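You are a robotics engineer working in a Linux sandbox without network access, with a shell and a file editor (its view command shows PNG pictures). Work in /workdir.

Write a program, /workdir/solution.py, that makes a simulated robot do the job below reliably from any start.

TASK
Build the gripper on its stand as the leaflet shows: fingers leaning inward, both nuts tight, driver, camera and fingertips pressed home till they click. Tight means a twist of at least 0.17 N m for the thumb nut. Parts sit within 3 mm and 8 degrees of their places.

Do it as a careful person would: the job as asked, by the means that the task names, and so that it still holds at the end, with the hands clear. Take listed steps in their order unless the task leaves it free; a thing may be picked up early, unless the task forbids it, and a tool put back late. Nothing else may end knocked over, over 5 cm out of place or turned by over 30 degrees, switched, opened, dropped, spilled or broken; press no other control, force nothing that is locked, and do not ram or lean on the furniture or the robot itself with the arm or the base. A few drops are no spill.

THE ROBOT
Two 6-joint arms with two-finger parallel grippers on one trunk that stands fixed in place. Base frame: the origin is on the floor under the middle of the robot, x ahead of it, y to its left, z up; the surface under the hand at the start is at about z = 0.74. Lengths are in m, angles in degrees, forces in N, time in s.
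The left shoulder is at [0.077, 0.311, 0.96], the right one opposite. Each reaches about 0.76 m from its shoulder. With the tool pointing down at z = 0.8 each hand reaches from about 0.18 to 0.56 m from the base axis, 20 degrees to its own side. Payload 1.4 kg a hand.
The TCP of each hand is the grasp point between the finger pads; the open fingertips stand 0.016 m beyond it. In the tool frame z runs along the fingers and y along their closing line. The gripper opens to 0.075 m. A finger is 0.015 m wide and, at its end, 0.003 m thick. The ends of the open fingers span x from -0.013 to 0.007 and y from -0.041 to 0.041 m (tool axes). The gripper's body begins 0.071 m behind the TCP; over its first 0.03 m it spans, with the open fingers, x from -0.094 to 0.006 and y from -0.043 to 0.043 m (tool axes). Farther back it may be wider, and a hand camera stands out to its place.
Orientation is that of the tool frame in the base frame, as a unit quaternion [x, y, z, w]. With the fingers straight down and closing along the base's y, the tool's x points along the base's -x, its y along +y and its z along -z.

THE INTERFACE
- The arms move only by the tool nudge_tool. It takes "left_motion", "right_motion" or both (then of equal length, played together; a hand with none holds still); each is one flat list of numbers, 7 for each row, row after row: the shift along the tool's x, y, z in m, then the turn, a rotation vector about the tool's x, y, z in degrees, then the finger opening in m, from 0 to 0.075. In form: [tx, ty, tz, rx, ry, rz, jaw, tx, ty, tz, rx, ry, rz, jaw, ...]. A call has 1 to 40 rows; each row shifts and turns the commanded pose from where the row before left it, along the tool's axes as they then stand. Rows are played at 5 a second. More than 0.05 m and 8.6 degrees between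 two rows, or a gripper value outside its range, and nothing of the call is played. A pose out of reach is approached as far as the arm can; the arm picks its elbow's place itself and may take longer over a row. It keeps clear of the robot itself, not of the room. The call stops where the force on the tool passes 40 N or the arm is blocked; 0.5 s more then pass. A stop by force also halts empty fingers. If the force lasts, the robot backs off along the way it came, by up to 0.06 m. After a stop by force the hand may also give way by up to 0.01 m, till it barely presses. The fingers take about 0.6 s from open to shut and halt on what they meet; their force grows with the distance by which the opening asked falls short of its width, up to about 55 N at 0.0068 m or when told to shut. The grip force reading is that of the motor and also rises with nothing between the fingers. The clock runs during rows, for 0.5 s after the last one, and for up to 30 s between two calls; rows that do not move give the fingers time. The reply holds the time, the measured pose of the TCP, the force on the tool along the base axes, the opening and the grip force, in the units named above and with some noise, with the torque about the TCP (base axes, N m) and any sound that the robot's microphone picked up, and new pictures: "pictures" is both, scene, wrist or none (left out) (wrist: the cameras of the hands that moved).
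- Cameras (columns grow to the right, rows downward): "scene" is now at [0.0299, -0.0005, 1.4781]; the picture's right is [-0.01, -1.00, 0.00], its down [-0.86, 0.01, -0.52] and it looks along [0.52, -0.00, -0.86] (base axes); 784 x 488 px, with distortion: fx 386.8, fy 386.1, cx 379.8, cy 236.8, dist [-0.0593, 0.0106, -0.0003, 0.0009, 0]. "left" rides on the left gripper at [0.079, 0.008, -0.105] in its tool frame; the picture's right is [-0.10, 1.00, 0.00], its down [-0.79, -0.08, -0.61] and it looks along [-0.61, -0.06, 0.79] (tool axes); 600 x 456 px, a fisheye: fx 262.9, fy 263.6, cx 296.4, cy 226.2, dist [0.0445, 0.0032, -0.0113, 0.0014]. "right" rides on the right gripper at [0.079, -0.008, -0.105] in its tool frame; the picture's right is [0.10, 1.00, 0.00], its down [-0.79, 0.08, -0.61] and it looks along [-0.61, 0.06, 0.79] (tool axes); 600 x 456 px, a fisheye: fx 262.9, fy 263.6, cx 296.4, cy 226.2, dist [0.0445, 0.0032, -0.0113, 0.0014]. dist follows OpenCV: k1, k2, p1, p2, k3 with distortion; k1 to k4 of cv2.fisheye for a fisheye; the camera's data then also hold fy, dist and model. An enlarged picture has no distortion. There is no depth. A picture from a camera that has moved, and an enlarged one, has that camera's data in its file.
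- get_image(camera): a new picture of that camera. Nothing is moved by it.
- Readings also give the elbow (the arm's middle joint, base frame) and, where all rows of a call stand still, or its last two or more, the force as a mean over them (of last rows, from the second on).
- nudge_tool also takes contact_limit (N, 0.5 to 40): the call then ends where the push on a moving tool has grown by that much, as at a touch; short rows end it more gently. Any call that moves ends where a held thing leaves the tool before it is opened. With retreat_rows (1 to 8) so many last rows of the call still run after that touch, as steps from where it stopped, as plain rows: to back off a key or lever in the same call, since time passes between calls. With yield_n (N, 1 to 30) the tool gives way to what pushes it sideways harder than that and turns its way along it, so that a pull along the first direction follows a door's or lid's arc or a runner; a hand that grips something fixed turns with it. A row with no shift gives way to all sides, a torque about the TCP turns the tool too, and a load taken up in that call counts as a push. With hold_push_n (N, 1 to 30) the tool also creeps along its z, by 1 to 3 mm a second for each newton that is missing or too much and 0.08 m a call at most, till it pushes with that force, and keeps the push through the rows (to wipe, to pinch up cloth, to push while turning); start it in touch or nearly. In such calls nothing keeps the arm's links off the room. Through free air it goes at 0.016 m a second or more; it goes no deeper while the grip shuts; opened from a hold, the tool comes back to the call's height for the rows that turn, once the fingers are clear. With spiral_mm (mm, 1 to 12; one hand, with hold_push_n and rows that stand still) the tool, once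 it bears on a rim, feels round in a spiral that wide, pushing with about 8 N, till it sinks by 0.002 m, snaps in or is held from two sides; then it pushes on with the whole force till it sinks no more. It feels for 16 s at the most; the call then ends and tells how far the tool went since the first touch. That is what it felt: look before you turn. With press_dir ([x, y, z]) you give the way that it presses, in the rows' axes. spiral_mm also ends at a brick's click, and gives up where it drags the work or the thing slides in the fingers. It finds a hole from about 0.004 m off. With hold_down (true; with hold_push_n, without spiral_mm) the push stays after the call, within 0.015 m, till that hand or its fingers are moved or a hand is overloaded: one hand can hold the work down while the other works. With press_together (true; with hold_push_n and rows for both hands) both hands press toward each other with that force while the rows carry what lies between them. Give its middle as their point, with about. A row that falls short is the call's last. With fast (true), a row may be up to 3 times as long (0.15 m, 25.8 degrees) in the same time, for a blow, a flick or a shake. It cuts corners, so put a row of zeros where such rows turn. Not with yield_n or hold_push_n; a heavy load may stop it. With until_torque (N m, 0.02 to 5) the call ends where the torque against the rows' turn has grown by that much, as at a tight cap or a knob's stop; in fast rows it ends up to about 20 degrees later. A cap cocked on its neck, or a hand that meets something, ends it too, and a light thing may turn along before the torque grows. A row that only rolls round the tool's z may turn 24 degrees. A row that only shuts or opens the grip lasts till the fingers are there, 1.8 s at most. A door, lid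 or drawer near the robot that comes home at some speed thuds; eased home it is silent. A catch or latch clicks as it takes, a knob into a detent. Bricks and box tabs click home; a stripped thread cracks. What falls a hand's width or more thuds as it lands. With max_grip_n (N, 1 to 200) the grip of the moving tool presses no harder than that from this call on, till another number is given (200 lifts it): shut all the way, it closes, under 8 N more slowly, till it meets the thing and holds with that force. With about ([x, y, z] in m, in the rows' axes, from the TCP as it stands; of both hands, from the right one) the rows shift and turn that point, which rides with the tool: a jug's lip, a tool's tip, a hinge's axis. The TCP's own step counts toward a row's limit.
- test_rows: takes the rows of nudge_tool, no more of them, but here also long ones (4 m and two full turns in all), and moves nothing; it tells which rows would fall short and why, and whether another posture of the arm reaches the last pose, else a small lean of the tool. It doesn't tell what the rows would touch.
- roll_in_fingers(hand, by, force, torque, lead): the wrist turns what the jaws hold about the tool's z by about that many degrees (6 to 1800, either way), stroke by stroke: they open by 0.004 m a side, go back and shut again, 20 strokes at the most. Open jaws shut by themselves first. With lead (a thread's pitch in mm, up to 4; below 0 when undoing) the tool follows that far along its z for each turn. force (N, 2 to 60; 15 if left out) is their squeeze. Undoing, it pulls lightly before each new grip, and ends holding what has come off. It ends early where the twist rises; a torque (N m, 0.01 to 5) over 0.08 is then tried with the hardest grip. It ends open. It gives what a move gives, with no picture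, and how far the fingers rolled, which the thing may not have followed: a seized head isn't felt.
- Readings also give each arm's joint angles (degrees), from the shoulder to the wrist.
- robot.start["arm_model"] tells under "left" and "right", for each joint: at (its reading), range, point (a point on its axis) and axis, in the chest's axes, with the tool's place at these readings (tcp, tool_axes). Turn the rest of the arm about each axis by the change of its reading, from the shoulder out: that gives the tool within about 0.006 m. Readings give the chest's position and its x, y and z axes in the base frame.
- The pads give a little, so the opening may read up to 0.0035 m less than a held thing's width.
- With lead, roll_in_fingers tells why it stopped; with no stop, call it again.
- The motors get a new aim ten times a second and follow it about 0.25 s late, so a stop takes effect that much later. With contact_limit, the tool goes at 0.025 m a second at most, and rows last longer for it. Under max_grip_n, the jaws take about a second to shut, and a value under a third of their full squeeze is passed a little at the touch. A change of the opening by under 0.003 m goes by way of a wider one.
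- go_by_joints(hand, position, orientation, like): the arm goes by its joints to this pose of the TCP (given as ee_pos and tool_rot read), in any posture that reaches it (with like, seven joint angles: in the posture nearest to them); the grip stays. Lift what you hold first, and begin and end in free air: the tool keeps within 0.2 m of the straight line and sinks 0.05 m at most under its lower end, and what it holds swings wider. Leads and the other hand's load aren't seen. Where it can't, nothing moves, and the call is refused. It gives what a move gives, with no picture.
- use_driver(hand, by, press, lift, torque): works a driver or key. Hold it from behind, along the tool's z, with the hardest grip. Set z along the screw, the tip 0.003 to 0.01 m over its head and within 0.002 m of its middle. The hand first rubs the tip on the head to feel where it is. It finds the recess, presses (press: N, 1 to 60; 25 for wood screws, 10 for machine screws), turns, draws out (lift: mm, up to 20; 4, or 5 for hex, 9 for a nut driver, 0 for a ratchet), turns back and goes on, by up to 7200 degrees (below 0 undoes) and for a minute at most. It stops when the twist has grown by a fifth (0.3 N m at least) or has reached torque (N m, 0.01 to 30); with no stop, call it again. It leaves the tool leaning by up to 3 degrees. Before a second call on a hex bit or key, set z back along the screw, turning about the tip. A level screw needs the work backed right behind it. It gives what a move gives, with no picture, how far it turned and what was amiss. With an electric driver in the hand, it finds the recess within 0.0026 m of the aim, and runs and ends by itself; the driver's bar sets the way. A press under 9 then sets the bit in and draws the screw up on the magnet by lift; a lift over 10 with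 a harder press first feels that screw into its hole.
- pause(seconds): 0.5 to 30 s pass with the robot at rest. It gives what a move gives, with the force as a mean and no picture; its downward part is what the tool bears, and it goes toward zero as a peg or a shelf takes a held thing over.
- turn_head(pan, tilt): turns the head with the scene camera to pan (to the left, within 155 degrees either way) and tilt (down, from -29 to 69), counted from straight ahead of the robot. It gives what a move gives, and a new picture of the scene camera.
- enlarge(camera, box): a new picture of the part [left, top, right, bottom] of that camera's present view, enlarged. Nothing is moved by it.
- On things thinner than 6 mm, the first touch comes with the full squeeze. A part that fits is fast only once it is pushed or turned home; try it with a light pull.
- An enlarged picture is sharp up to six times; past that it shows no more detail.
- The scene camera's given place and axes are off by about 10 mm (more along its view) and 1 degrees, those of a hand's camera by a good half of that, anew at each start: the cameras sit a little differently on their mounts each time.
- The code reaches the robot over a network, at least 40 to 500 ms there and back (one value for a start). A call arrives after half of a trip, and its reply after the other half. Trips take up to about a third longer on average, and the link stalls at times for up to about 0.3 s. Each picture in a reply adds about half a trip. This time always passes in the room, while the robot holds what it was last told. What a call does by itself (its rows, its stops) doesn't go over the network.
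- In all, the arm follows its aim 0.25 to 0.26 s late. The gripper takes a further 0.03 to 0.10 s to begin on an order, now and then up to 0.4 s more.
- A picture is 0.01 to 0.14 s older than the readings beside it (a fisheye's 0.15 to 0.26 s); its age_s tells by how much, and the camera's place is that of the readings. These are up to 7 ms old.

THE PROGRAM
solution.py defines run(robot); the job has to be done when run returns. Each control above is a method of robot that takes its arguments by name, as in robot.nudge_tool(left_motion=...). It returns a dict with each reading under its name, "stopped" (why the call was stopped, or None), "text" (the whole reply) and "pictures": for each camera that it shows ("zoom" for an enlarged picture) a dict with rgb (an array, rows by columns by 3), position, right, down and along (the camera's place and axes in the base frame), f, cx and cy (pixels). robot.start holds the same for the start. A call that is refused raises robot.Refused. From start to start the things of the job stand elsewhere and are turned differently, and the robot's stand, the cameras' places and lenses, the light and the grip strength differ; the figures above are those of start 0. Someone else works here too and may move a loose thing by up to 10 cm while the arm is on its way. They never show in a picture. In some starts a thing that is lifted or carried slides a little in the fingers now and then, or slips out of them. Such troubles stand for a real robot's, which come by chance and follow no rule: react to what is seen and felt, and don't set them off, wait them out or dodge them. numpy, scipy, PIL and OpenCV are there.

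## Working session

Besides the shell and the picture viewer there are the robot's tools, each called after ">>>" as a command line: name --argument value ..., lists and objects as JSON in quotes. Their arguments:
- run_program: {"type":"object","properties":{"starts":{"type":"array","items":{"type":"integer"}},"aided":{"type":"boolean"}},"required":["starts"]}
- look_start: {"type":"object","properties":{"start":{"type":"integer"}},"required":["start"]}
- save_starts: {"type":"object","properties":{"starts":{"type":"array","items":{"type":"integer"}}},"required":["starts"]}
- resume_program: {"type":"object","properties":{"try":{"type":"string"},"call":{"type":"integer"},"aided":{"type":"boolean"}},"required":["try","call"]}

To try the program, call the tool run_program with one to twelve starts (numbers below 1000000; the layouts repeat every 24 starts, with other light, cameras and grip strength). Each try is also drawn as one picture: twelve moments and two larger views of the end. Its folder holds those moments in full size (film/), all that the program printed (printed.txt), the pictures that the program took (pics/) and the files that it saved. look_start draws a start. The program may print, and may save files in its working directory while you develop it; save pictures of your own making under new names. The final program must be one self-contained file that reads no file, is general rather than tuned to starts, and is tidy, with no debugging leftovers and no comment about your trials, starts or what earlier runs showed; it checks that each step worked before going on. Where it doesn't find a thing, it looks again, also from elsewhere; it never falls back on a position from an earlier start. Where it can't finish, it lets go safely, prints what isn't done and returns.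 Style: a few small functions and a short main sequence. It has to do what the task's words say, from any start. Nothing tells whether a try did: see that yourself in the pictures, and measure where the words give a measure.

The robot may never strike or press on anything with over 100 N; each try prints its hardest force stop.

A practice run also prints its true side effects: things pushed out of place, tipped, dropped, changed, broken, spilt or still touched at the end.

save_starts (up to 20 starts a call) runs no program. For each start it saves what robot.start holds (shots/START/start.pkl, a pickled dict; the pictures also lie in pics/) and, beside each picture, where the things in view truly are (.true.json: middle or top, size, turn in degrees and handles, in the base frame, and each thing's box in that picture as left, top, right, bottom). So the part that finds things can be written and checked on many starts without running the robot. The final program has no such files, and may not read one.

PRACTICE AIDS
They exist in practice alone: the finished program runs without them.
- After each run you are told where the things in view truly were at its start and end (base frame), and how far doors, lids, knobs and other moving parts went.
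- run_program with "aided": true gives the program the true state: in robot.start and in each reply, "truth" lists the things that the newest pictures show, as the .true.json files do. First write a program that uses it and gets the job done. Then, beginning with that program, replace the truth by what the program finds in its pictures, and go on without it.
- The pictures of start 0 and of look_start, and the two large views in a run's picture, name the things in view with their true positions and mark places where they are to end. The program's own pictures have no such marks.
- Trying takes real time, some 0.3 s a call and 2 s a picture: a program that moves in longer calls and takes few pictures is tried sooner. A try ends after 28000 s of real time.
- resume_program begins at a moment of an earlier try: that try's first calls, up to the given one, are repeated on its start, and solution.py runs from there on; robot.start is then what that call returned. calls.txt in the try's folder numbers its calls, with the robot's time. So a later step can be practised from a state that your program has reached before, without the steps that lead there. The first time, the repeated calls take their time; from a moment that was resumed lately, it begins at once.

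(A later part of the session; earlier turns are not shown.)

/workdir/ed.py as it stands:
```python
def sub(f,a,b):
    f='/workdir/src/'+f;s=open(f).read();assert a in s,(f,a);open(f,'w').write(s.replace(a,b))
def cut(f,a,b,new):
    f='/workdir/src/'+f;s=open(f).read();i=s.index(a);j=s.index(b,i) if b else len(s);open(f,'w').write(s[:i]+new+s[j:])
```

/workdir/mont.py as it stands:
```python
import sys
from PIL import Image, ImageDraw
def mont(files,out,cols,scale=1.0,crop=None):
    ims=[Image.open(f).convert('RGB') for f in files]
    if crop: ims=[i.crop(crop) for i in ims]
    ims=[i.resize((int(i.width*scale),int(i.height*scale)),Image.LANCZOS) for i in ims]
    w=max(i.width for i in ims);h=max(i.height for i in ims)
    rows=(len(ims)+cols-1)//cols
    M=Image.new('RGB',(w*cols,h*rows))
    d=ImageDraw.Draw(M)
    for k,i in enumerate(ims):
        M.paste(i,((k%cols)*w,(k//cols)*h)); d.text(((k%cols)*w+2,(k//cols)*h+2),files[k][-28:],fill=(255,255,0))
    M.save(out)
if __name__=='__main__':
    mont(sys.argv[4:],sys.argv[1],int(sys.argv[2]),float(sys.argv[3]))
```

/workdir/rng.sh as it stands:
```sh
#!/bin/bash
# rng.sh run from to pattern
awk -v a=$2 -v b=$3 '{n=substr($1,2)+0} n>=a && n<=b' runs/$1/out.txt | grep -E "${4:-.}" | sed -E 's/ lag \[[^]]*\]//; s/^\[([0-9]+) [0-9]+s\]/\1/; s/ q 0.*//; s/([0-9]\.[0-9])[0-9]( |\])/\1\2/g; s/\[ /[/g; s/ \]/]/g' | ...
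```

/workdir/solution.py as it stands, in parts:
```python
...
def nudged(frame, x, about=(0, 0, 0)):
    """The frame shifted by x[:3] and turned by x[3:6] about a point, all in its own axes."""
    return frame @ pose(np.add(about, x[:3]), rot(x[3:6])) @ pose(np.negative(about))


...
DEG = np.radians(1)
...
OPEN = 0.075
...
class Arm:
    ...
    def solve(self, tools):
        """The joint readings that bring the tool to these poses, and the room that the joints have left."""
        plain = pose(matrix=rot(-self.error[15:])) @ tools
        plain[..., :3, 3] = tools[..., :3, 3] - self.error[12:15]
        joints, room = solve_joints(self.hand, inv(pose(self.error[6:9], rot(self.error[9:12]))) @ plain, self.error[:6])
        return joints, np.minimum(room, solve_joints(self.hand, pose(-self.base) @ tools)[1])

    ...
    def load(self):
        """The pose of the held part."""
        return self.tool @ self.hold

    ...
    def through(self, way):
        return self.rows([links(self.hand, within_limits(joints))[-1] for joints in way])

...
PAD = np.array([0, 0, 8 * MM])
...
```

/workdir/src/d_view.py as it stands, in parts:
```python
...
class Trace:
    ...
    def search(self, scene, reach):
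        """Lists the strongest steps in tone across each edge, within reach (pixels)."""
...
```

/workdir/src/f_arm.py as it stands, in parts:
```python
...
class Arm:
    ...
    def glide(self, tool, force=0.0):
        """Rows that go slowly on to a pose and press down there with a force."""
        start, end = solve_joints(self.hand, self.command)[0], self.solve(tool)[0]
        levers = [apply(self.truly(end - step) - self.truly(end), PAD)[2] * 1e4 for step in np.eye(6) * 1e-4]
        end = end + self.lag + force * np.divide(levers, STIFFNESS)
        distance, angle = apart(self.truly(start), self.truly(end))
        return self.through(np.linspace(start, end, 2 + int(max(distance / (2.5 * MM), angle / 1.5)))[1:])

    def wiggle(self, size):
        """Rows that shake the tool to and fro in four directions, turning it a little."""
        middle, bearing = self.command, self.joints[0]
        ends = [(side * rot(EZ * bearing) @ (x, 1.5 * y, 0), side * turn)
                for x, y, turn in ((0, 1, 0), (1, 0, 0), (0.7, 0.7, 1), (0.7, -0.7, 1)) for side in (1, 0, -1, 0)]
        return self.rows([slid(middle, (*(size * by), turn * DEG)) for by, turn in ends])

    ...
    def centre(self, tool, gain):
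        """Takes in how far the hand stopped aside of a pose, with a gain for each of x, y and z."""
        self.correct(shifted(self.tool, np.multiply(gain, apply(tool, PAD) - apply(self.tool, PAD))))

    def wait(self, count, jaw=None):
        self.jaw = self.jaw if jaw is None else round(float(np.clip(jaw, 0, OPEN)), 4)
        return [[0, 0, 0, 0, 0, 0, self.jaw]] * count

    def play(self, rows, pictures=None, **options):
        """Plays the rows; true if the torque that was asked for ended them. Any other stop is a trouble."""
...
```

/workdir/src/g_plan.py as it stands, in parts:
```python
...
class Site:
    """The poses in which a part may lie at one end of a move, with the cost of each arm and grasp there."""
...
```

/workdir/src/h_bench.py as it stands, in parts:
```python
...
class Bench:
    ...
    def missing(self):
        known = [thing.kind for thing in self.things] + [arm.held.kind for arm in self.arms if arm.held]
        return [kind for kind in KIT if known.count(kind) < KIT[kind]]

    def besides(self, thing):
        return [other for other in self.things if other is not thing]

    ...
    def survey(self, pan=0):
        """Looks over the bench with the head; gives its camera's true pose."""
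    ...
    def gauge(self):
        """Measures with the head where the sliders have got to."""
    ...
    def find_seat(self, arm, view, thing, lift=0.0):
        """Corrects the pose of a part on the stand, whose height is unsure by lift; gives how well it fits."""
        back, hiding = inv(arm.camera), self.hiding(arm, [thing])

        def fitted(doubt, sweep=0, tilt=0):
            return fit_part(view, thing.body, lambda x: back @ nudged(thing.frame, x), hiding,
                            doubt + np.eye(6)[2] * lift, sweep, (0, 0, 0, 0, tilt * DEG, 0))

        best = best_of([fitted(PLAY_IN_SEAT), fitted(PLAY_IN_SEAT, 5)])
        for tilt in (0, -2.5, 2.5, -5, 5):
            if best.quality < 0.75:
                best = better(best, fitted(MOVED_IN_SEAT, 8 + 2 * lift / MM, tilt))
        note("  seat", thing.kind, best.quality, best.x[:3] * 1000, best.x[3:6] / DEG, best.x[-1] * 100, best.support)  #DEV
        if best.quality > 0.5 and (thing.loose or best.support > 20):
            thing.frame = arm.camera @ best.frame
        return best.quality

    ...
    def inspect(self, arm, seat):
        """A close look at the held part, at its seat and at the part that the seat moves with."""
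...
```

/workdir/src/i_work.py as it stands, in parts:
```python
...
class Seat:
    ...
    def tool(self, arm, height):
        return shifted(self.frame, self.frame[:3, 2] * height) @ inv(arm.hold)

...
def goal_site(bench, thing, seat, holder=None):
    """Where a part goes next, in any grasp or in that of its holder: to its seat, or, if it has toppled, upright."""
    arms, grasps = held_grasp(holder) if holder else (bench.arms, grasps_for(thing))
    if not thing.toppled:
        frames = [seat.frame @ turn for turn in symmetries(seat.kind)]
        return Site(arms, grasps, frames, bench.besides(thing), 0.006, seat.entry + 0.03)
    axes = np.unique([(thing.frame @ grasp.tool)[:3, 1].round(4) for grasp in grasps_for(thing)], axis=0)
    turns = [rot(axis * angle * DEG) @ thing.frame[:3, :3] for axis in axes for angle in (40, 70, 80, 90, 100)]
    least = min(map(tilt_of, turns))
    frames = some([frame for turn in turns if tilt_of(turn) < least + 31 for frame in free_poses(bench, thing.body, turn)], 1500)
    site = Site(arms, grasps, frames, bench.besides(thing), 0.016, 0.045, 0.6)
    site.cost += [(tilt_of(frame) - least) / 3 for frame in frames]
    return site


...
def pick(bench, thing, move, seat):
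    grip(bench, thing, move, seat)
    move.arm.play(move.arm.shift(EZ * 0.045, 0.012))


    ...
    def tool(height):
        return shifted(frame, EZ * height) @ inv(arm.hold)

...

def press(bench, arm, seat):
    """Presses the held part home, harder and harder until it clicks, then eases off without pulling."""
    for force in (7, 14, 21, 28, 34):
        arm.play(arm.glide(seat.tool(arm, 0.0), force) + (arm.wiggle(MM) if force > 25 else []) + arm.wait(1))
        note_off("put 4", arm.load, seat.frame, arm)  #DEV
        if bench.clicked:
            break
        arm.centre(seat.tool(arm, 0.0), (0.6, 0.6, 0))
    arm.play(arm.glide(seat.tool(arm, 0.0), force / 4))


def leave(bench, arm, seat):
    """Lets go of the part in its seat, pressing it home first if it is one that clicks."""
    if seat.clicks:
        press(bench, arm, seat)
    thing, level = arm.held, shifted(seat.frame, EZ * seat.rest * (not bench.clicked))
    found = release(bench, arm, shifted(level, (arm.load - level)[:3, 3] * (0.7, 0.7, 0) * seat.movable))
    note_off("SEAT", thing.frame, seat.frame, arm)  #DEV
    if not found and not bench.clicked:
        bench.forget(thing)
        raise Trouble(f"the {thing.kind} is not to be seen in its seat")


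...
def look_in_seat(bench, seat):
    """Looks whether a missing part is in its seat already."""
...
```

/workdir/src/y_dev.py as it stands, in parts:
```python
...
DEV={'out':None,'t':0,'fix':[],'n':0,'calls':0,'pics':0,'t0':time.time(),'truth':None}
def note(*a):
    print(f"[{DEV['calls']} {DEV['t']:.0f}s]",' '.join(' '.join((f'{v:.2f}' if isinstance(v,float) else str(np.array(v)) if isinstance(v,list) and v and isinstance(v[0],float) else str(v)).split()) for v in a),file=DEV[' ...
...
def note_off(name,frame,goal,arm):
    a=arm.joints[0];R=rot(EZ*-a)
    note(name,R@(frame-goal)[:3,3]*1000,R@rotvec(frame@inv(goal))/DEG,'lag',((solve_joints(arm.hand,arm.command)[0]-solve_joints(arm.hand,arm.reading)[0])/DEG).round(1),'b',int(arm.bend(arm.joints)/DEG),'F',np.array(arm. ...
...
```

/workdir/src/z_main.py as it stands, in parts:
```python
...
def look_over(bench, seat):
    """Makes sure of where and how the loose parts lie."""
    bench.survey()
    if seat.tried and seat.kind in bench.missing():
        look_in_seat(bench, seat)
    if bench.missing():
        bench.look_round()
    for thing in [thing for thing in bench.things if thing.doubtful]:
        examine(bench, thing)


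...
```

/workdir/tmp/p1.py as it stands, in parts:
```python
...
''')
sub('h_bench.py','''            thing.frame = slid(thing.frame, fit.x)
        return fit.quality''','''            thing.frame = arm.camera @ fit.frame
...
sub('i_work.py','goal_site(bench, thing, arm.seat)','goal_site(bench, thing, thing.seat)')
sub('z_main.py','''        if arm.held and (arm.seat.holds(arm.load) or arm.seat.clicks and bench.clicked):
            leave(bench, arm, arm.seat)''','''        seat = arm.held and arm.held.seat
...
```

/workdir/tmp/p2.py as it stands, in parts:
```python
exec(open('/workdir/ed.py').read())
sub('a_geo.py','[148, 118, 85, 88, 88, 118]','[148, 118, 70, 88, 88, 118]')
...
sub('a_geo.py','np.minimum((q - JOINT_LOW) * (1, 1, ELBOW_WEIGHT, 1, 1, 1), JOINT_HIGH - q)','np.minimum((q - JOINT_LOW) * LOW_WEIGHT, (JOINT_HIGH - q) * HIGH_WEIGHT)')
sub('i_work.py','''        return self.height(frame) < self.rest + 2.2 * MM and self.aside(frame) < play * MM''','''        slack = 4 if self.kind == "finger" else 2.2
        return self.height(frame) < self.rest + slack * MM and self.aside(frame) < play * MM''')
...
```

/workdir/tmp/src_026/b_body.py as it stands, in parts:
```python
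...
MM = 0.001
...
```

```bash
cd /workdir && W=150 N=50 ./rng.sh 028_start14 636 682 "=====|put|SEAT|riders|seat fingert|hold|TROU|>>|search|gauge"
```

```text
636 hold [-0.7 0.0 0.2 0.3 -0.2 0.5] -0.90
640 put 0 [-5.5 3.9 19.6] [0.5 2.1 0.9] b 48 F [5.4 7.4 1.4]
642 put 1 [1.6 0.3 19.3] [0.1 -0.0 0.1] b 49 F [4.8 5.7 1.1]
644 put 1 [0.4 0.2 18.6] [0.0 -0.1 -0.1] b 49 F [3.2 2.6 2.1]
646 put 2 [1.8 0.3 13.4] [0.1 -0.4 -0.2] b 51 F [0.6 0.1 3.6]
648 put 3 [-0.9 1.7 11.0] [0.6 -4.0 -0.6] b 51 F [-0.2 -0.4 1.8]
650 put 2 [1.1 0.1 11.0] [0.2 -5.6 -0.4] b 44 F [-6.3 -9.6 -1.8]
652 put 3 [1.4 -0.3 10.3] [-0.8 -0.6 -0.7] b 28 F [5.1 5.7 2.3]
654 put 2 [1.0 -1.5 5.9] [-1.0 -0.7 -0.9] b 31 F [5.3 8.9 6.2]
655 put 4 [0.6 -2.0 2.9] [-1.4 -0.5 -0.9] b 31 F [-6.6 -7.2 6.5]
656 put 4 [-0.7 -3.1 0.4] [-1.8 -0.2 -1.1] b 32 F [-4.5 -5.7 10.4]
657 put 4 [-1.2 -1.1 -1.4] [-1.8 0.3 -0.9] b 31 F [-5.5 -6. 16.]
658 put 4 [-3.7 -3.4 -5.1] [-2.4 0.9 -0.9] b 32 F [-1.6 -0.6 21.4]
659 put 4 [-3.7 -1.8 -7.9] [-2.6 2.1 -0.9] b 29 F [-4.1 -5. 24.7]
662 seat fingertip 0.3 [-7.5 0.1 -3.0] [-0.3 -0.1 -1.3] -0.1 -8.30
663 seat fingertip 0.3 [-7.2 0.0 -5.0] [0.5 -0.8 -0.1] -0.1 -12.60
663 SEAT [0.3 -0.5 4.2] [0. 0. 0.] b 14 F [6.3 10.2 0.6]
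663 TROUBLE the fingertip is not to be seen in its seat
668 search scene fingertip [620.1 91.3 749.0] 0.5 180.00
669 search scene fingertip [817.6 -363.0 749.0] 0.5 180.00
670 search scene fingertip [723.8 634.5 749.0] 0.5 180.00
672 seat fingertip 0.3 [-0.1 -0.0 0.2] [0.0 -0.0 0.0] 0.0 -20.70
673 seat fingertip 0.2 [0.1 0.0 0.1] [0.0 0.1 0.0] -0.0 -27.25
676 search scene fingertip [620.1 91.3 749.0] 0.4 180.00
677 search scene fingertip [817.6 -363.0 749.0] 0.5 180.00
678 search scene fingertip [723.8 634.5 749.0] 0.5 180.00
680 search scene fingertip [622.4 79.5 749.0] 0.4 180.00
681 search scene fingertip [820.0 -367.4 749.0] 0.3 90.00
682 search scene fingertip [723.7 635.1 749.0] 0.5 90.00
```

```bash
cd /workdir && cat > tips.py <<'EOF'
import sys,re,glob,numpy as np
for pat in sys.argv[1:]:
  for d in sorted(glob.glob(f'runs/{pat}*')):
    on=False
    for l in open(d+'/out.txt'):
        b=l.split('] ',1)[1] if '] ' in l else ''
        if b.startswith('====='):
            if on: print()
            on='fingertip' in b
            if on: w=b.split();print(d[5:],l.split()[0][1:],w[3][0]+w[4],re.search(r'\[(.*?)\] (\d+)',b)[0].replace('. ',' ').replace('.]',']'),end=': ')
        elif on and b.startswith('put 4'):
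            v=[[float(x) for x in g.split()] for g in re.findall(r'\[(.*?)\]',b)]
            print('z%.1f xy%.1f,%.1f F%d,%d,%d'%(v[0][2],v[0][0],v[0][1],*v[3]),end=' | ')
        elif on and 'snap' in b: print('*',end='')
    if on: print()
EOF
python tips.py 027 028 | cut -c1-215
```

```text
027_start12 570 r22 [ 0 0 14] 15: z3.1 xy4.2,1.1 F1,3,10 | z0.9 xy4.0,1.6 F1,2,15 | z-0.6 xy3.0,2.0 F0,2,17 | z-4.1 xy0.6,1.6 F0,2,18 | *z-6.3 xy-2.3,0.4 F-3,0,21 | 
027_start12 602 r26 [ 0 0 14] 15: z0.1 xy-0.3,-1.7 F1,2,9 | *z-3.0 xy-1.3,-0.8 F1,2,13 | 
027_start13 498 r10 [ 0 0 14] 21: z2.2 xy0.7,0.6 F1,0,8 | *z-1.7 xy0.7,0.6 F3,2,10 | 
027_start13 520 r18 [ 0 0 14] 15: z0.9 xy-1.0,-1.7 F3,2,11 | z-1.5 xy-1.5,-1.6 F0,0,10 | *z-4.0 xy-2.1,-1.3 F1,0,15 | 
027_start53 504 r10 [ 0 0 14] 21: z0.7 xy0.5,0.3 F-1,0,9 | *z-1.8 xy-0.2,0.4 F-3,0,10 | 
027_start53 528 r22 [ 0 0 14] 15: *z-0.5 xy-0.5,-1.6 F-1,-1,8 | 
027_start57 554 r10 [ 0 0 14] 21: z0.6 xy0.8,0.4 F-1,0,8 | *z-2.0 xy0.4,-0.2 F3,2,13 | 
027_start57 579 r18 [ 0 0 14] 15: z2.7 xy-0.1,-1.9 F-3,-1,8 | *z-1.5 xy-1.0,0.2 F0,0,10 | 
028_start14 598 r34 [ 0 0 14] 15: z2.6 xy3.8,0.4 F2,4,11 | z0.9 xy3.9,0.4 F1,4,13 | z-1.3 xy2.7,0.8 F-1,3,17 | z-5.3 xy-0.1,1.8 F-2,1,20 | *z-9.1 xy-2.4,2.4 F-2,3,22 | 
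028_start14 633 r46 [ 0 0 14] 15: z3.0 xy0.6,-2.1 F-6,-7,6 | z0.4 xy-0.8,-3.1 F-4,-5,10 | z-1.5 xy-1.2,-1.2 F-5,-6,16 | z-5.2 xy-3.7,-3.5 F-1,0,21 | z-7.9 xy-3.7,-1.8 F-4,-5,24 | 
028_start15 535 l34 [ 0 0 14] 21: z1.2 xy0.2,-1.6 F-2,2,5 | *z-3.3 xy-0.5,-0.6 F4,-1,11 | 
028_start15 561 r50 [ 0 0 14] 21: 
028_start15 619 l22 [ 0 0 14] 15: z2.5 xy2.3,-2.4 F-2,0,7 | z0.3 xy3.2,-3.3 F-6,1,11 | z-1.1 xy2.7,-3.7 F-6,1,14 | z-4.2 xy0.9,-3.4 F-2,-2,19 | *z-7.3 xy-3.8,-1.3 F-2,-1,22 | 
028_start16 514 r26 [ 0 0 14] 15: z2.7 xy5.5,1.2 F-6,-5,4 | z1.6 xy4.5,1.2 F-5,-4,5 | z-1.1 xy3.0,1.4 F1,4,14 | z-4.5 xy0.6,1.3 F-1,0,15 | *z-7.9 xy-2.7,0.4 F-1,1,19 | 
028_start16 545 l38 [ 0 0 14] 21: z2.5 xy2.8,-4.2 F4,-2,8 | z1.1 xy2.6,-4.7 F4,-2,11 | z-0.8 xy1.2,-3.3 F3,-2,16 | z-2.4 xy-0.3,-2.6 F0,0,18 | z-5.3 xy-2.1,-1.9 F0,-1,21 | 
028_start16 571 l34 [ 0 0 14] 15: z2.2 xy2.0,-2.2 F-8,4,7 | z0.5 xy2.9,-2.1 F-7,1,14 | z-1.9 xy2.8,-1.6 F-5,1,17 | *z-5.5 xy-1.0,-2.3 F-2,-2,21 | 
028_start19 596 r18 [ 0 0 14] 15: z1.7 xy1.4,1.0 F1,1,7 | z0.0 xy1.8,0.8 F-2,0,9 | *z-3.5 xy0.8,1.0 F0,1,11 | 
028_start19 622 l46 [ 0 0 14] 15: z2.0 xy5.6,-2.3 F3,-5,8 | z-0.2 xy4.8,-1.9 F-5,3,8 | z-2.9 xy3.6,-2.2 F-2,0,13 | z-4.9 xy3.3,-2.5 F-4,1,17 | z-10.4 xy-0.6,-3.5 F0,-1,19 | *z-15.6 xy-6.7,-1.4 F0,-4,24 | 
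028_start21 496 l18 [ 0 0 14] 15: z0.8 xy-0.7,0.7 F4,-2,10 | *z-2.8 xy-1.0,-0.0 F-5,4,6 | 
028_start21 517 l18 [ 0 0 14] 21: z2.4 xy2.1,-3.4 F3,-1,9 | z0.8 xy2.5,-2.6 F2,-1,14 | z-0.3 xy2.1,-2.5 F-4,0,15 | z-2.4 xy0.8,-2.7 F0,-1,20 | *z-5.2 xy-1.2,-0.2 F-1,-1,21 | 
028_start22 551 r22 [ 0 0 14] 15: z1.2 xy3.1,0.8 F0,0,9 | z-0.7 xy3.9,1.5 F-2,0,12 | z-2.1 xy2.8,1.4 F-1,0,16 | *z-6.2 xy-0.5,0.5 F0,2,20 | 
028_start22 576 l38 [ 0 0 14] 15: z2.8 xy6.8,-1.1 F-5,5,5 | z0.7 xy6.9,-1.2 F0,-2,12 | z-1.1 xy4.9,-2.1 F0,-3,16 | z-3.6 xy2.4,-3.2 F-3,0,18 | z-8.4 xy0.2,-3.1 F-4,0,22 | 
028_start22 605 r30 [ 0 0 14] 15: z-0.7 xy0.5,-2.9 F3,3,8 | *z-3.4 xy0.3,-1.5 F-4,-4,8 | 
028_start23 466 r22 [ 0 0 14] 15: z2.3 xy2.3,0.3 F-3,0,8 | z0.3 xy2.9,1.4 F-2,0,13 | z-1.4 xy2.6,1.7 F-4,0,15 | *z-4.5 xy-0.9,1.0 F-2,0,19 | 
028_start23 493 r30 [ 0 0 14] 21: *z-1.5 xy0.1,-1.9 F4,2,7 | 
```

```bash
cd /workdir && for a in "14 598 625" "16 514 537" "22 576 599" "21 496 510" "23 493 510"; do set -- $a; W=120 N=50 ./rng.sh 028_start$1 $2 $3 "=====|put [1-4]|SEAT" | awk '/put 1/{l=$0;next} {if(l)print l; l=""; print}' | head -7; done; python - <<'EOF'
import re
for r in (14,16,22):
    print([l.split('] ',1)[1][:130].strip() for l in open(f'/workdir/runs/028_start{r}/out.txt') if 'riders' in l and 'fp' in l][0:3:2])
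EOF
```

```text
598 ===== fingertip True right 34 [0. 0. 14.] 15.0 2.7 skew 0.00
617 put 1 [1.4 1.2 18.8] [0.1 -0.2 -0.0] b 44 F [4.7 4. 3.]
619 put 2 [1.4 1.0 9.7] [0.0 -0.3 -0.1] b 46 F [6.4 6.4 2.9]
620 put 4 [3.7 0.3 2.5] [-0.5 -1.3 -0.3] b 49 F [2.8 4.3 11.8]
621 put 4 [3.9 0.4 0.9] [-0.4 -1.7 -0.2] b 50 F [1.6 4.6 13.1]
622 put 4 [2.6 0.7 -1.2] [-0.2 -1.7 -0.3] b 51 F [-1.2 3.5 17.3]
623 put 4 [-0.1 1.7 -5.3] [0.1 -1.2 -0.2] b 52 F [-2.7 1.2 20.]
514 ===== fingertip True right 26 [0. 0. 14.] 15.0 2.1 skew 0.00
527 put 1 [-0.1 -0.3 17.8] [0.2 0.2 -0.0] b 47 F [2.9 1.6 -0.6]
529 put 2 [0.8 1.0 10.7] [-0. -0.0 -0.0] b 48 F [8.5 5.4 2.3]
531 put 2 [4.9 2.0 7.5] [-0.0 -0.9 0.0] b 50 F [5.7 5.6 3.5]
532 put 4 [5.5 1.2 2.7] [-0.0 -1.5 -0.1] b 51 F [-6.8 -5.2 4.]
533 put 4 [4.5 1.2 1.6] [0.1 -1.4 -0.2] b 52 F [-5.4 -4.4 5.7]
534 put 4 [3.0 1.4 -1.1] [0.1 -1.6 -0.2] b 54 F [1.2 4.5 14.8]
576 ===== fingertip True left 38 [0. 0. 14.] 15.0 3.0 skew 0.00
590 put 1 [0.6 -0.4 19.0] [-0.0 -0.4 0.3] b 49 F [0. -1.8 2.6]
592 put 2 [0.5 0.9 11.3] [-0.0 -0.3 -0.2] b 51 F [-0.7 -0.5 3.7]
594 put 2 [2.5 0.8 9.7] [-0.0 -0.7 -0.2] b 51 F [0.2 -0.2 3.2]
595 put 4 [6.8 -1.0 2.8] [-0.1 -1.5 -0.4] b 53 F [-5.9 5.2 5.5]
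596 put 4 [6.8 -1.1 0.7] [-0.3 -2.2 -0.5] b 54 F [0.7 -2.6 12.7]
597 put 4 [4.8 -2.1 -1.1] [-0.6 -2.8 -0.7] b 57 F [0.1 -3.5 16.3]
496 ===== fingertip True left 18 [0. 0. 14.] 15.0 1.2 skew 0.00
504 put 1 [0.1 -0.5 18.8] [0.0 0.3 -0.4] b 50 F [3.5 -4.2 1.9]
506 put 2 [-0.1 -0.1 8.9] [-0.0 0.4 -0.3] b 52 F [5.3 -4.3 3.1]
507 put 4 [-0.7 0.6 0.8] [0.1 0.3 -0.2] b 55 F [4.4 -2.9 10.2]
508 put 4 [-0.9 -0.0 -2.7] [0.0 0.6 -0.3] b 55 F [-5.6 4.2 6.5]
493 ===== fingertip True right 30 [0. 0. 14.] 21.0 2.2 skew 0.00
504 put 1 [0.7 -0.3 20.4] [-0.2 -0.1 -0.4] b 46 F [-5.2 -3.8 0.1]
506 put 2 [0.1 -0.2 9.9] [-0.2 -0.0 -0.3] b 49 F [5. 2.1 5.]
507 put 4 [0.0 -1.8 -1.4] [-0.3 -0.1 -0.5] b 52 F [4. 2.8 7.7]
510 SEAT [0.7 -0.2 -0.0] [-0.2 -0.2 -0.1] b 42 F [-7.6 -5.6 -4.3]
['riders 222 0.85 fr-34.6 fr+33.8 fp+23.2 sr-19.7 sr+21.3 true fr-35.0 fr+33.0 fp+23.0 sr-20.0 sr+20.0', 'riders 242 0.84 fr-30.0 fr+32.3 fp+21.9 sr-17.8 sr+20.0 true fr-30.0 fr+32.0 fp-19.0 fp+22.0 sr-17.0 sr+19.0']
['riders 189 0.87 fr-30.6 fr+30.2 fp+20.0 sr-15.7 sr+17.8 true fr-31.0 fr+30.0 fp+20.0 sr-16.0 sr+17.0', 'riders 202 0.86 fr-28.8 fr+30.2 fp-22.1 fp+19.9 sr-16.6 sr+17.8 true fr-29.0 fr+30.0 fp-19.0 fp+20.0 sr-16.0 sr+17.0']
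['riders 191 0.80 fr-31.5 fr+30.8 fp+20.5 sr-16.4 sr+18.5 true fr-31.7 fr+30.3 fp+20.3 sr-16.7 sr+17.3', 'riders 204 0.79 fr-32.1 fr+30.8 fp-24.0 fp+20.5 sr-17.2 sr+18.5 true fr-32.7 fr+30.3 fp-24.7 fp+20.3 sr-17.7 sr+17.3']
```

```bash
cd /workdir && awk '$1>=328 && $1<=329' runs/028_start15/raw.txt | sed -E 's/left_[a-z_ ]*: [^|]*\|//g; s/chest.*head pan//' | cut -c1-800; awk '$1==639' runs/028_start19/raw.txt | grep -o "out of reach.\{0,200\}"; W=120 ./rng.sh 028_start14 660 673 "fix"; rm -f tmp/m.png; n=$(./rng.sh 028_start14 662 662 fix | awk '{print $3}'); python mont.py tmp/m.png 2 0.9 runs/028_start14/f$((n-1)).jpg runs/028_start14/f$n.jpg
```

```text
328 nudge_tool {'right_motion': 19, 'until_torque': 0.42} time: 893.6 |         right_ee_pos: [0.4831, -0.0206, 0.8542] | right_tool_rot: [-0.527, 0.818, 0.126, 0.195] | right_ft_force: [7.9, 3.7, 1.5] | right_wrist_torque: [-0.08, -0.06, 0.32] | right_width: 0.0229 | right_gripper_force: 50.2 | right_joint angles: [31.1, 44.0, 0.0, 73.2, 40.1, 75.2, -31.5] | right_elbow: [0.234, -0.1951, 1.15] | right joints allow a turn about the tool's z of: [150.0, -90.0] | , tilt: [0.0, 60.1]
329 nudge_tool {'right_motion': 1} time: 895.0 |          right_ee_pos: [0.4834, -0.0204, 0.8541] | right_tool_rot: [-0.527, 0.817, 0.127, 0.195] | right_ft_force: [0.5, -0.6, -0.8] | right_mean force: [0.23, 0.08, -0.09] | right_wrist_torque: [0.01, -0.03, 0.04] | right_width: 0.0358 | right_gripper_force: 0.1 | right_joint angles: [31.1, 44.1, 0.0, 73.2, 40.1, 75.1, -31.5] | right_elbow: [0.234, -0.1951, 1.15] | right hand out of reach, approached as far as the arm can: row 1 (row 1: the arm can't take that pose from this posture; short by 0.0 m and 3.0 degrees) | right joints allow a turn about the tool's z of: [150.0, -80.0] | , tilt: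 [0.0, 60.1]
662 fix 236 right zoom 0.5 [0.0 -0.9 -0.1] [-0.0 0.1 0.2]
663 fix 237 right zoom 0.5 [-0.7 -0.8 -0.3] [-0.1 0.1 -0.1]
671 fix 238 left fisheye 0.6 [-1.6 -1.0 -1.2] [-0.2 0.4 -0.0]
672 fix 239 left zoom 0.4 [-2.3 -0.3 0.6] [-0.1 0.5 0.1]
673 fix 240 left zoom 0.5 [-1.7 -0.4 0.1] [-0.2 0.4 0.1]
```

View /workdir/tmp/m.png

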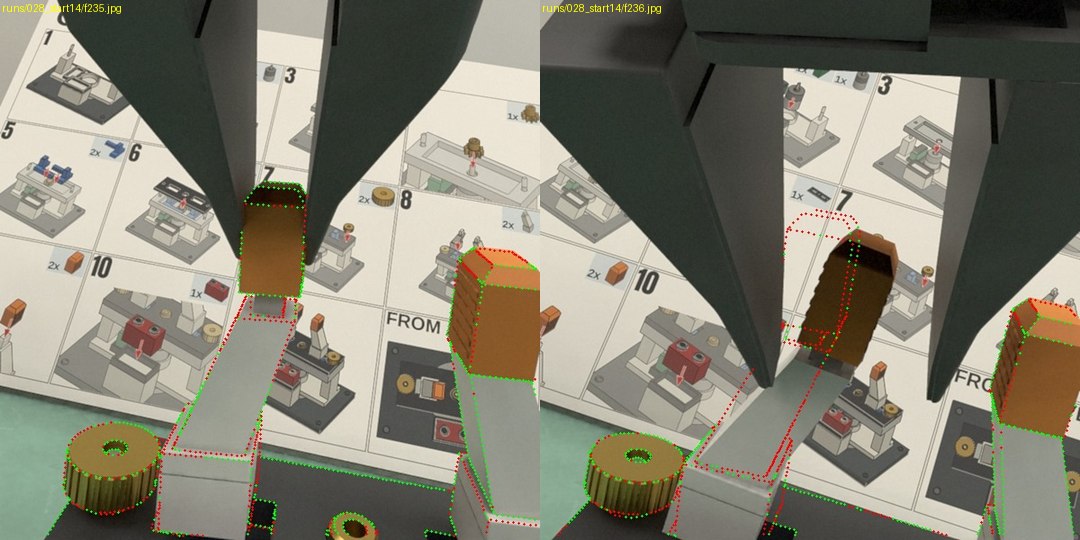

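```bash
cd /workdir && cat > tmp/p3.py <<'EOF'
exec(open('/workdir/ed.py').read())
cut('i_work.py','def press(','def leave(','''def press(bench, arm, seat):
    """Presses the held part home, harder and harder until it clicks, then eases off without pulling.

    The hand is kept over the seat, as the part wedges if it drifts. What the load bends in the arm is not remembered."""
    unloaded = arm.error, arm.doubt
    for force in (2, 5, 8, 11, 14, 17, 20, 23, 26):
        height = seat.height(arm.load)
        aim = seat.tool(arm, max(height - 3 * MM, min(height, seat.rest) - MM) * seat.movable)
        arm.play(arm.glide(aim, force) + (arm.wiggle(MM) if force > 18 else []) + arm.wait(1))
        note_off("put 5", arm.load, seat.frame, arm)  #DEV
        if bench.clicked:
            break
        bench.inspect(arm, seat)
        note_off("put 4", arm.load, seat.frame, arm)  #DEV
        arm.centre(seat.tool(arm, seat.height(arm.load)), (0.7, 0.7, 0))
    arm.error, arm.doubt = unloaded
    arm.play(arm.glide(seat.tool(arm, seat.rest * (not bench.clicked)), 1 + force / 5))


''')
sub('i_work.py','''        return Site(arms, grasps, frames, bench.besides(thing), 0.006, seat.entry + 0.03)''','''        return Site(arms, grasps, frames, bench.besides(thing), 0.006, seat.entry + 0.03, 3.5 if seat.kind == "fingertip" else 1)''')
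sub('h_bench.py','for tilt in (0, -2.5, 2.5, -5, 5):','for tilt in (0, -2.5, 2.5, -5, 5, -8, 8):')
sub('z_main.py','''    bench.survey()
    if seat.tried and seat.kind in bench.missing():
        look_in_seat(bench, seat)''','''    bench.survey()
    if seat.tried and seat.kind in bench.missing():
        bench.gauge()
        look_in_seat(bench, seat)''')
EOF
python tmp/p3.py && ./mk.sh && sed -i "s/elif on and b.startswith('put 4'):/elif on and (b.startswith('put 4') or b.startswith('put 5') and snap):/; s/elif on and 'snap' in b: print('\*',end='')/elif on and 'snap' in b: print('*',end='');snap=True/; s/on='fingertip' in b/on='fingertip' in b;snap=False/" tips.py && cat exp/$(ls -t exp | head -1) | head -30; ls runs/028_start14/ck_*
```

```text
2177 solution.py

def run(robot):
    robot=Spy(robot);bench,built=dev_load('/workdir/runs/019_start7/ck_8_178.pkl',robot)
    for a in bench.arms:
        a.clicked=False;a.take(robot.start);a.command=a.reading;a.anchored=False;a.jaw=min(a.width,OPEN)
    nut=built[7];seat=Seat(bench.stand,flat(.066,0,.0936,0));h=1.46*MM;nut.frame=shifted(seat.frame,EZ*h)
    arm,G=nut_arc(bench,nut,seat);note('arc',arm.hand,G[0].pitch,len(G)*8-8)
    arm.play(arm.shift(EZ*.03,.01))
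    T=lambda g:shifted(seat.frame,EZ*h)@g.tool
    arm.wait(0,.036)
    aim,_=bench.travel(arm,shifted(T(G[0]),EZ*.015));arm.correct(aim);arm.play(arm.lower(T(G[0])));check_seat(bench,arm,nut)
    arm.lag=np.zeros(6)
    def tr():
        t=min((t for t in DEV['truth'] if 'nut' in t['name']),key=lambda t:norm(t['centre']-seat.frame[:3,3]));return t['yaw'],t['foot_top_z'][0],t['tilt']
    for k,(grip,ut) in enumerate([(10,None)]*9+[(10,None),(15,None),(20,.1),(20,.2),(30,.2),(30,.3),(200,.3),(200,.4),(200,.6)]):
        arm.play(arm.wait(1,0.0)+arm.wait(2),max_grip_n=grip);t0=arm.reply[arm.hand+'_wrist_torque'][2];w=arm.width;y0=yaw_of(arm.reading@pose(matrix=rot(EY*np.pi)))
        st=arm.play(arm.through([arm.solve(T(g))[0] for g in G[1:]]),**({'until_torque':ut} if ut else {}));r=arm.reply;y1=yaw_of(arm.reading@pose(matrix=rot(EY*np.pi)))
        arm.play(arm.wait(1,.036));t1=arm.reply[arm.hand+'_wrist_torque'][2]
        if st: arm.anchor()
        arm.play(arm.through([arm.solve(T(g))[0] for g in G[max(0,int((y0-y1)%360/8)-1)::-1]])+arm.wait(1))
        nut.frame=shifted(seat.frame,EZ*h);check_seat(bench,arm,nut);h=max((nut.frame-seat.frame)[2,3],0)
        note('RES',k,grip,ut,st,'turn',y0-y1,'w',w*1000,r[arm.hand+'_gripper_force'],t0,np.array(r[arm.hand+'_wrist_torque']),t1,np.array(r[arm.hand+'_ft_force']),'h',(nut.frame-seat.frame)[2,3]*1000,tr())
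    note([t for t in DEV['truth'] if 'nut' in t['name']])
runs/028_start14/ck_0_22.pkl
runs/028_start14/ck_10_563.pkl
runs/028_start14/ck_11_595.pkl
runs/028_start14/ck_12_630.pkl
runs/028_start14/ck_1_53.pkl
runs/028_start14/ck_2_71.pkl
runs/028_start14/ck_3_109.pkl
runs/028_start14/ck_4_129.pkl
runs/028_start14/ck_5_151.pkl
runs/028_start14/ck_6_174.pkl
runs/028_start14/ck_7_199.pkl
runs/028_start14/ck_8_372.pkl
runs/028_start14/ck_9_502.pkl
```

```bash
cd /workdir && cat >> src/y_dev.py <<'EOF'
DROP=0.6
def dev_drop(arm):
    rng=DEV.setdefault('rng',np.random.default_rng(int(1e4*sum(arm.robot.start['left_ee_pos']+arm.robot.start['left_ft_force'])+1e6)))
    kinds=DEV.setdefault('drop',list(rng.choice(['driver','motor','pinion','slider','nut','finger','finger','fingertip','fingertip','camera'],2,replace=False)) if rng.random()<DROP else [])
    if arm.held.kind in kinds:
        kinds.remove(arm.held.kind);note('! DROP',arm.held.kind)
        T=max((nudged(arm.goal,(0,0,0,0,a*DEG,0),PAD) for a in (-38,38)),key=lambda T:min(arm.solve(T)[1],8)+100*T[2,0]*(T[2,0]<-.7))
        arm.play(arm.through(np.linspace(arm.solve(arm.goal)[0],arm.solve(T)[0],7)[1:])+arm.wait(2)+arm.wait(3,OPEN)+arm.wait(3,0))
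EOF
sed -i 's/^    move.arm.play(move.arm.shift(EZ \* 0.045, 0.012))$/&\n    dev_drop(move.arm)  #DEV/' src/i_work.py && ./mk.sh && grep -n "dev_drop" solution.py; python -c "
import pickle;s=pickle.load(open('/workdir/shots/0/start.pkl','rb'));print(type(s['left_ee_pos']),type(s['left_ft_force']))"
```

```text
2186 solution.py
1680:    dev_drop(move.arm)  #DEV
2014:def dev_drop(arm):
<class 'list'> <class 'list'>
```

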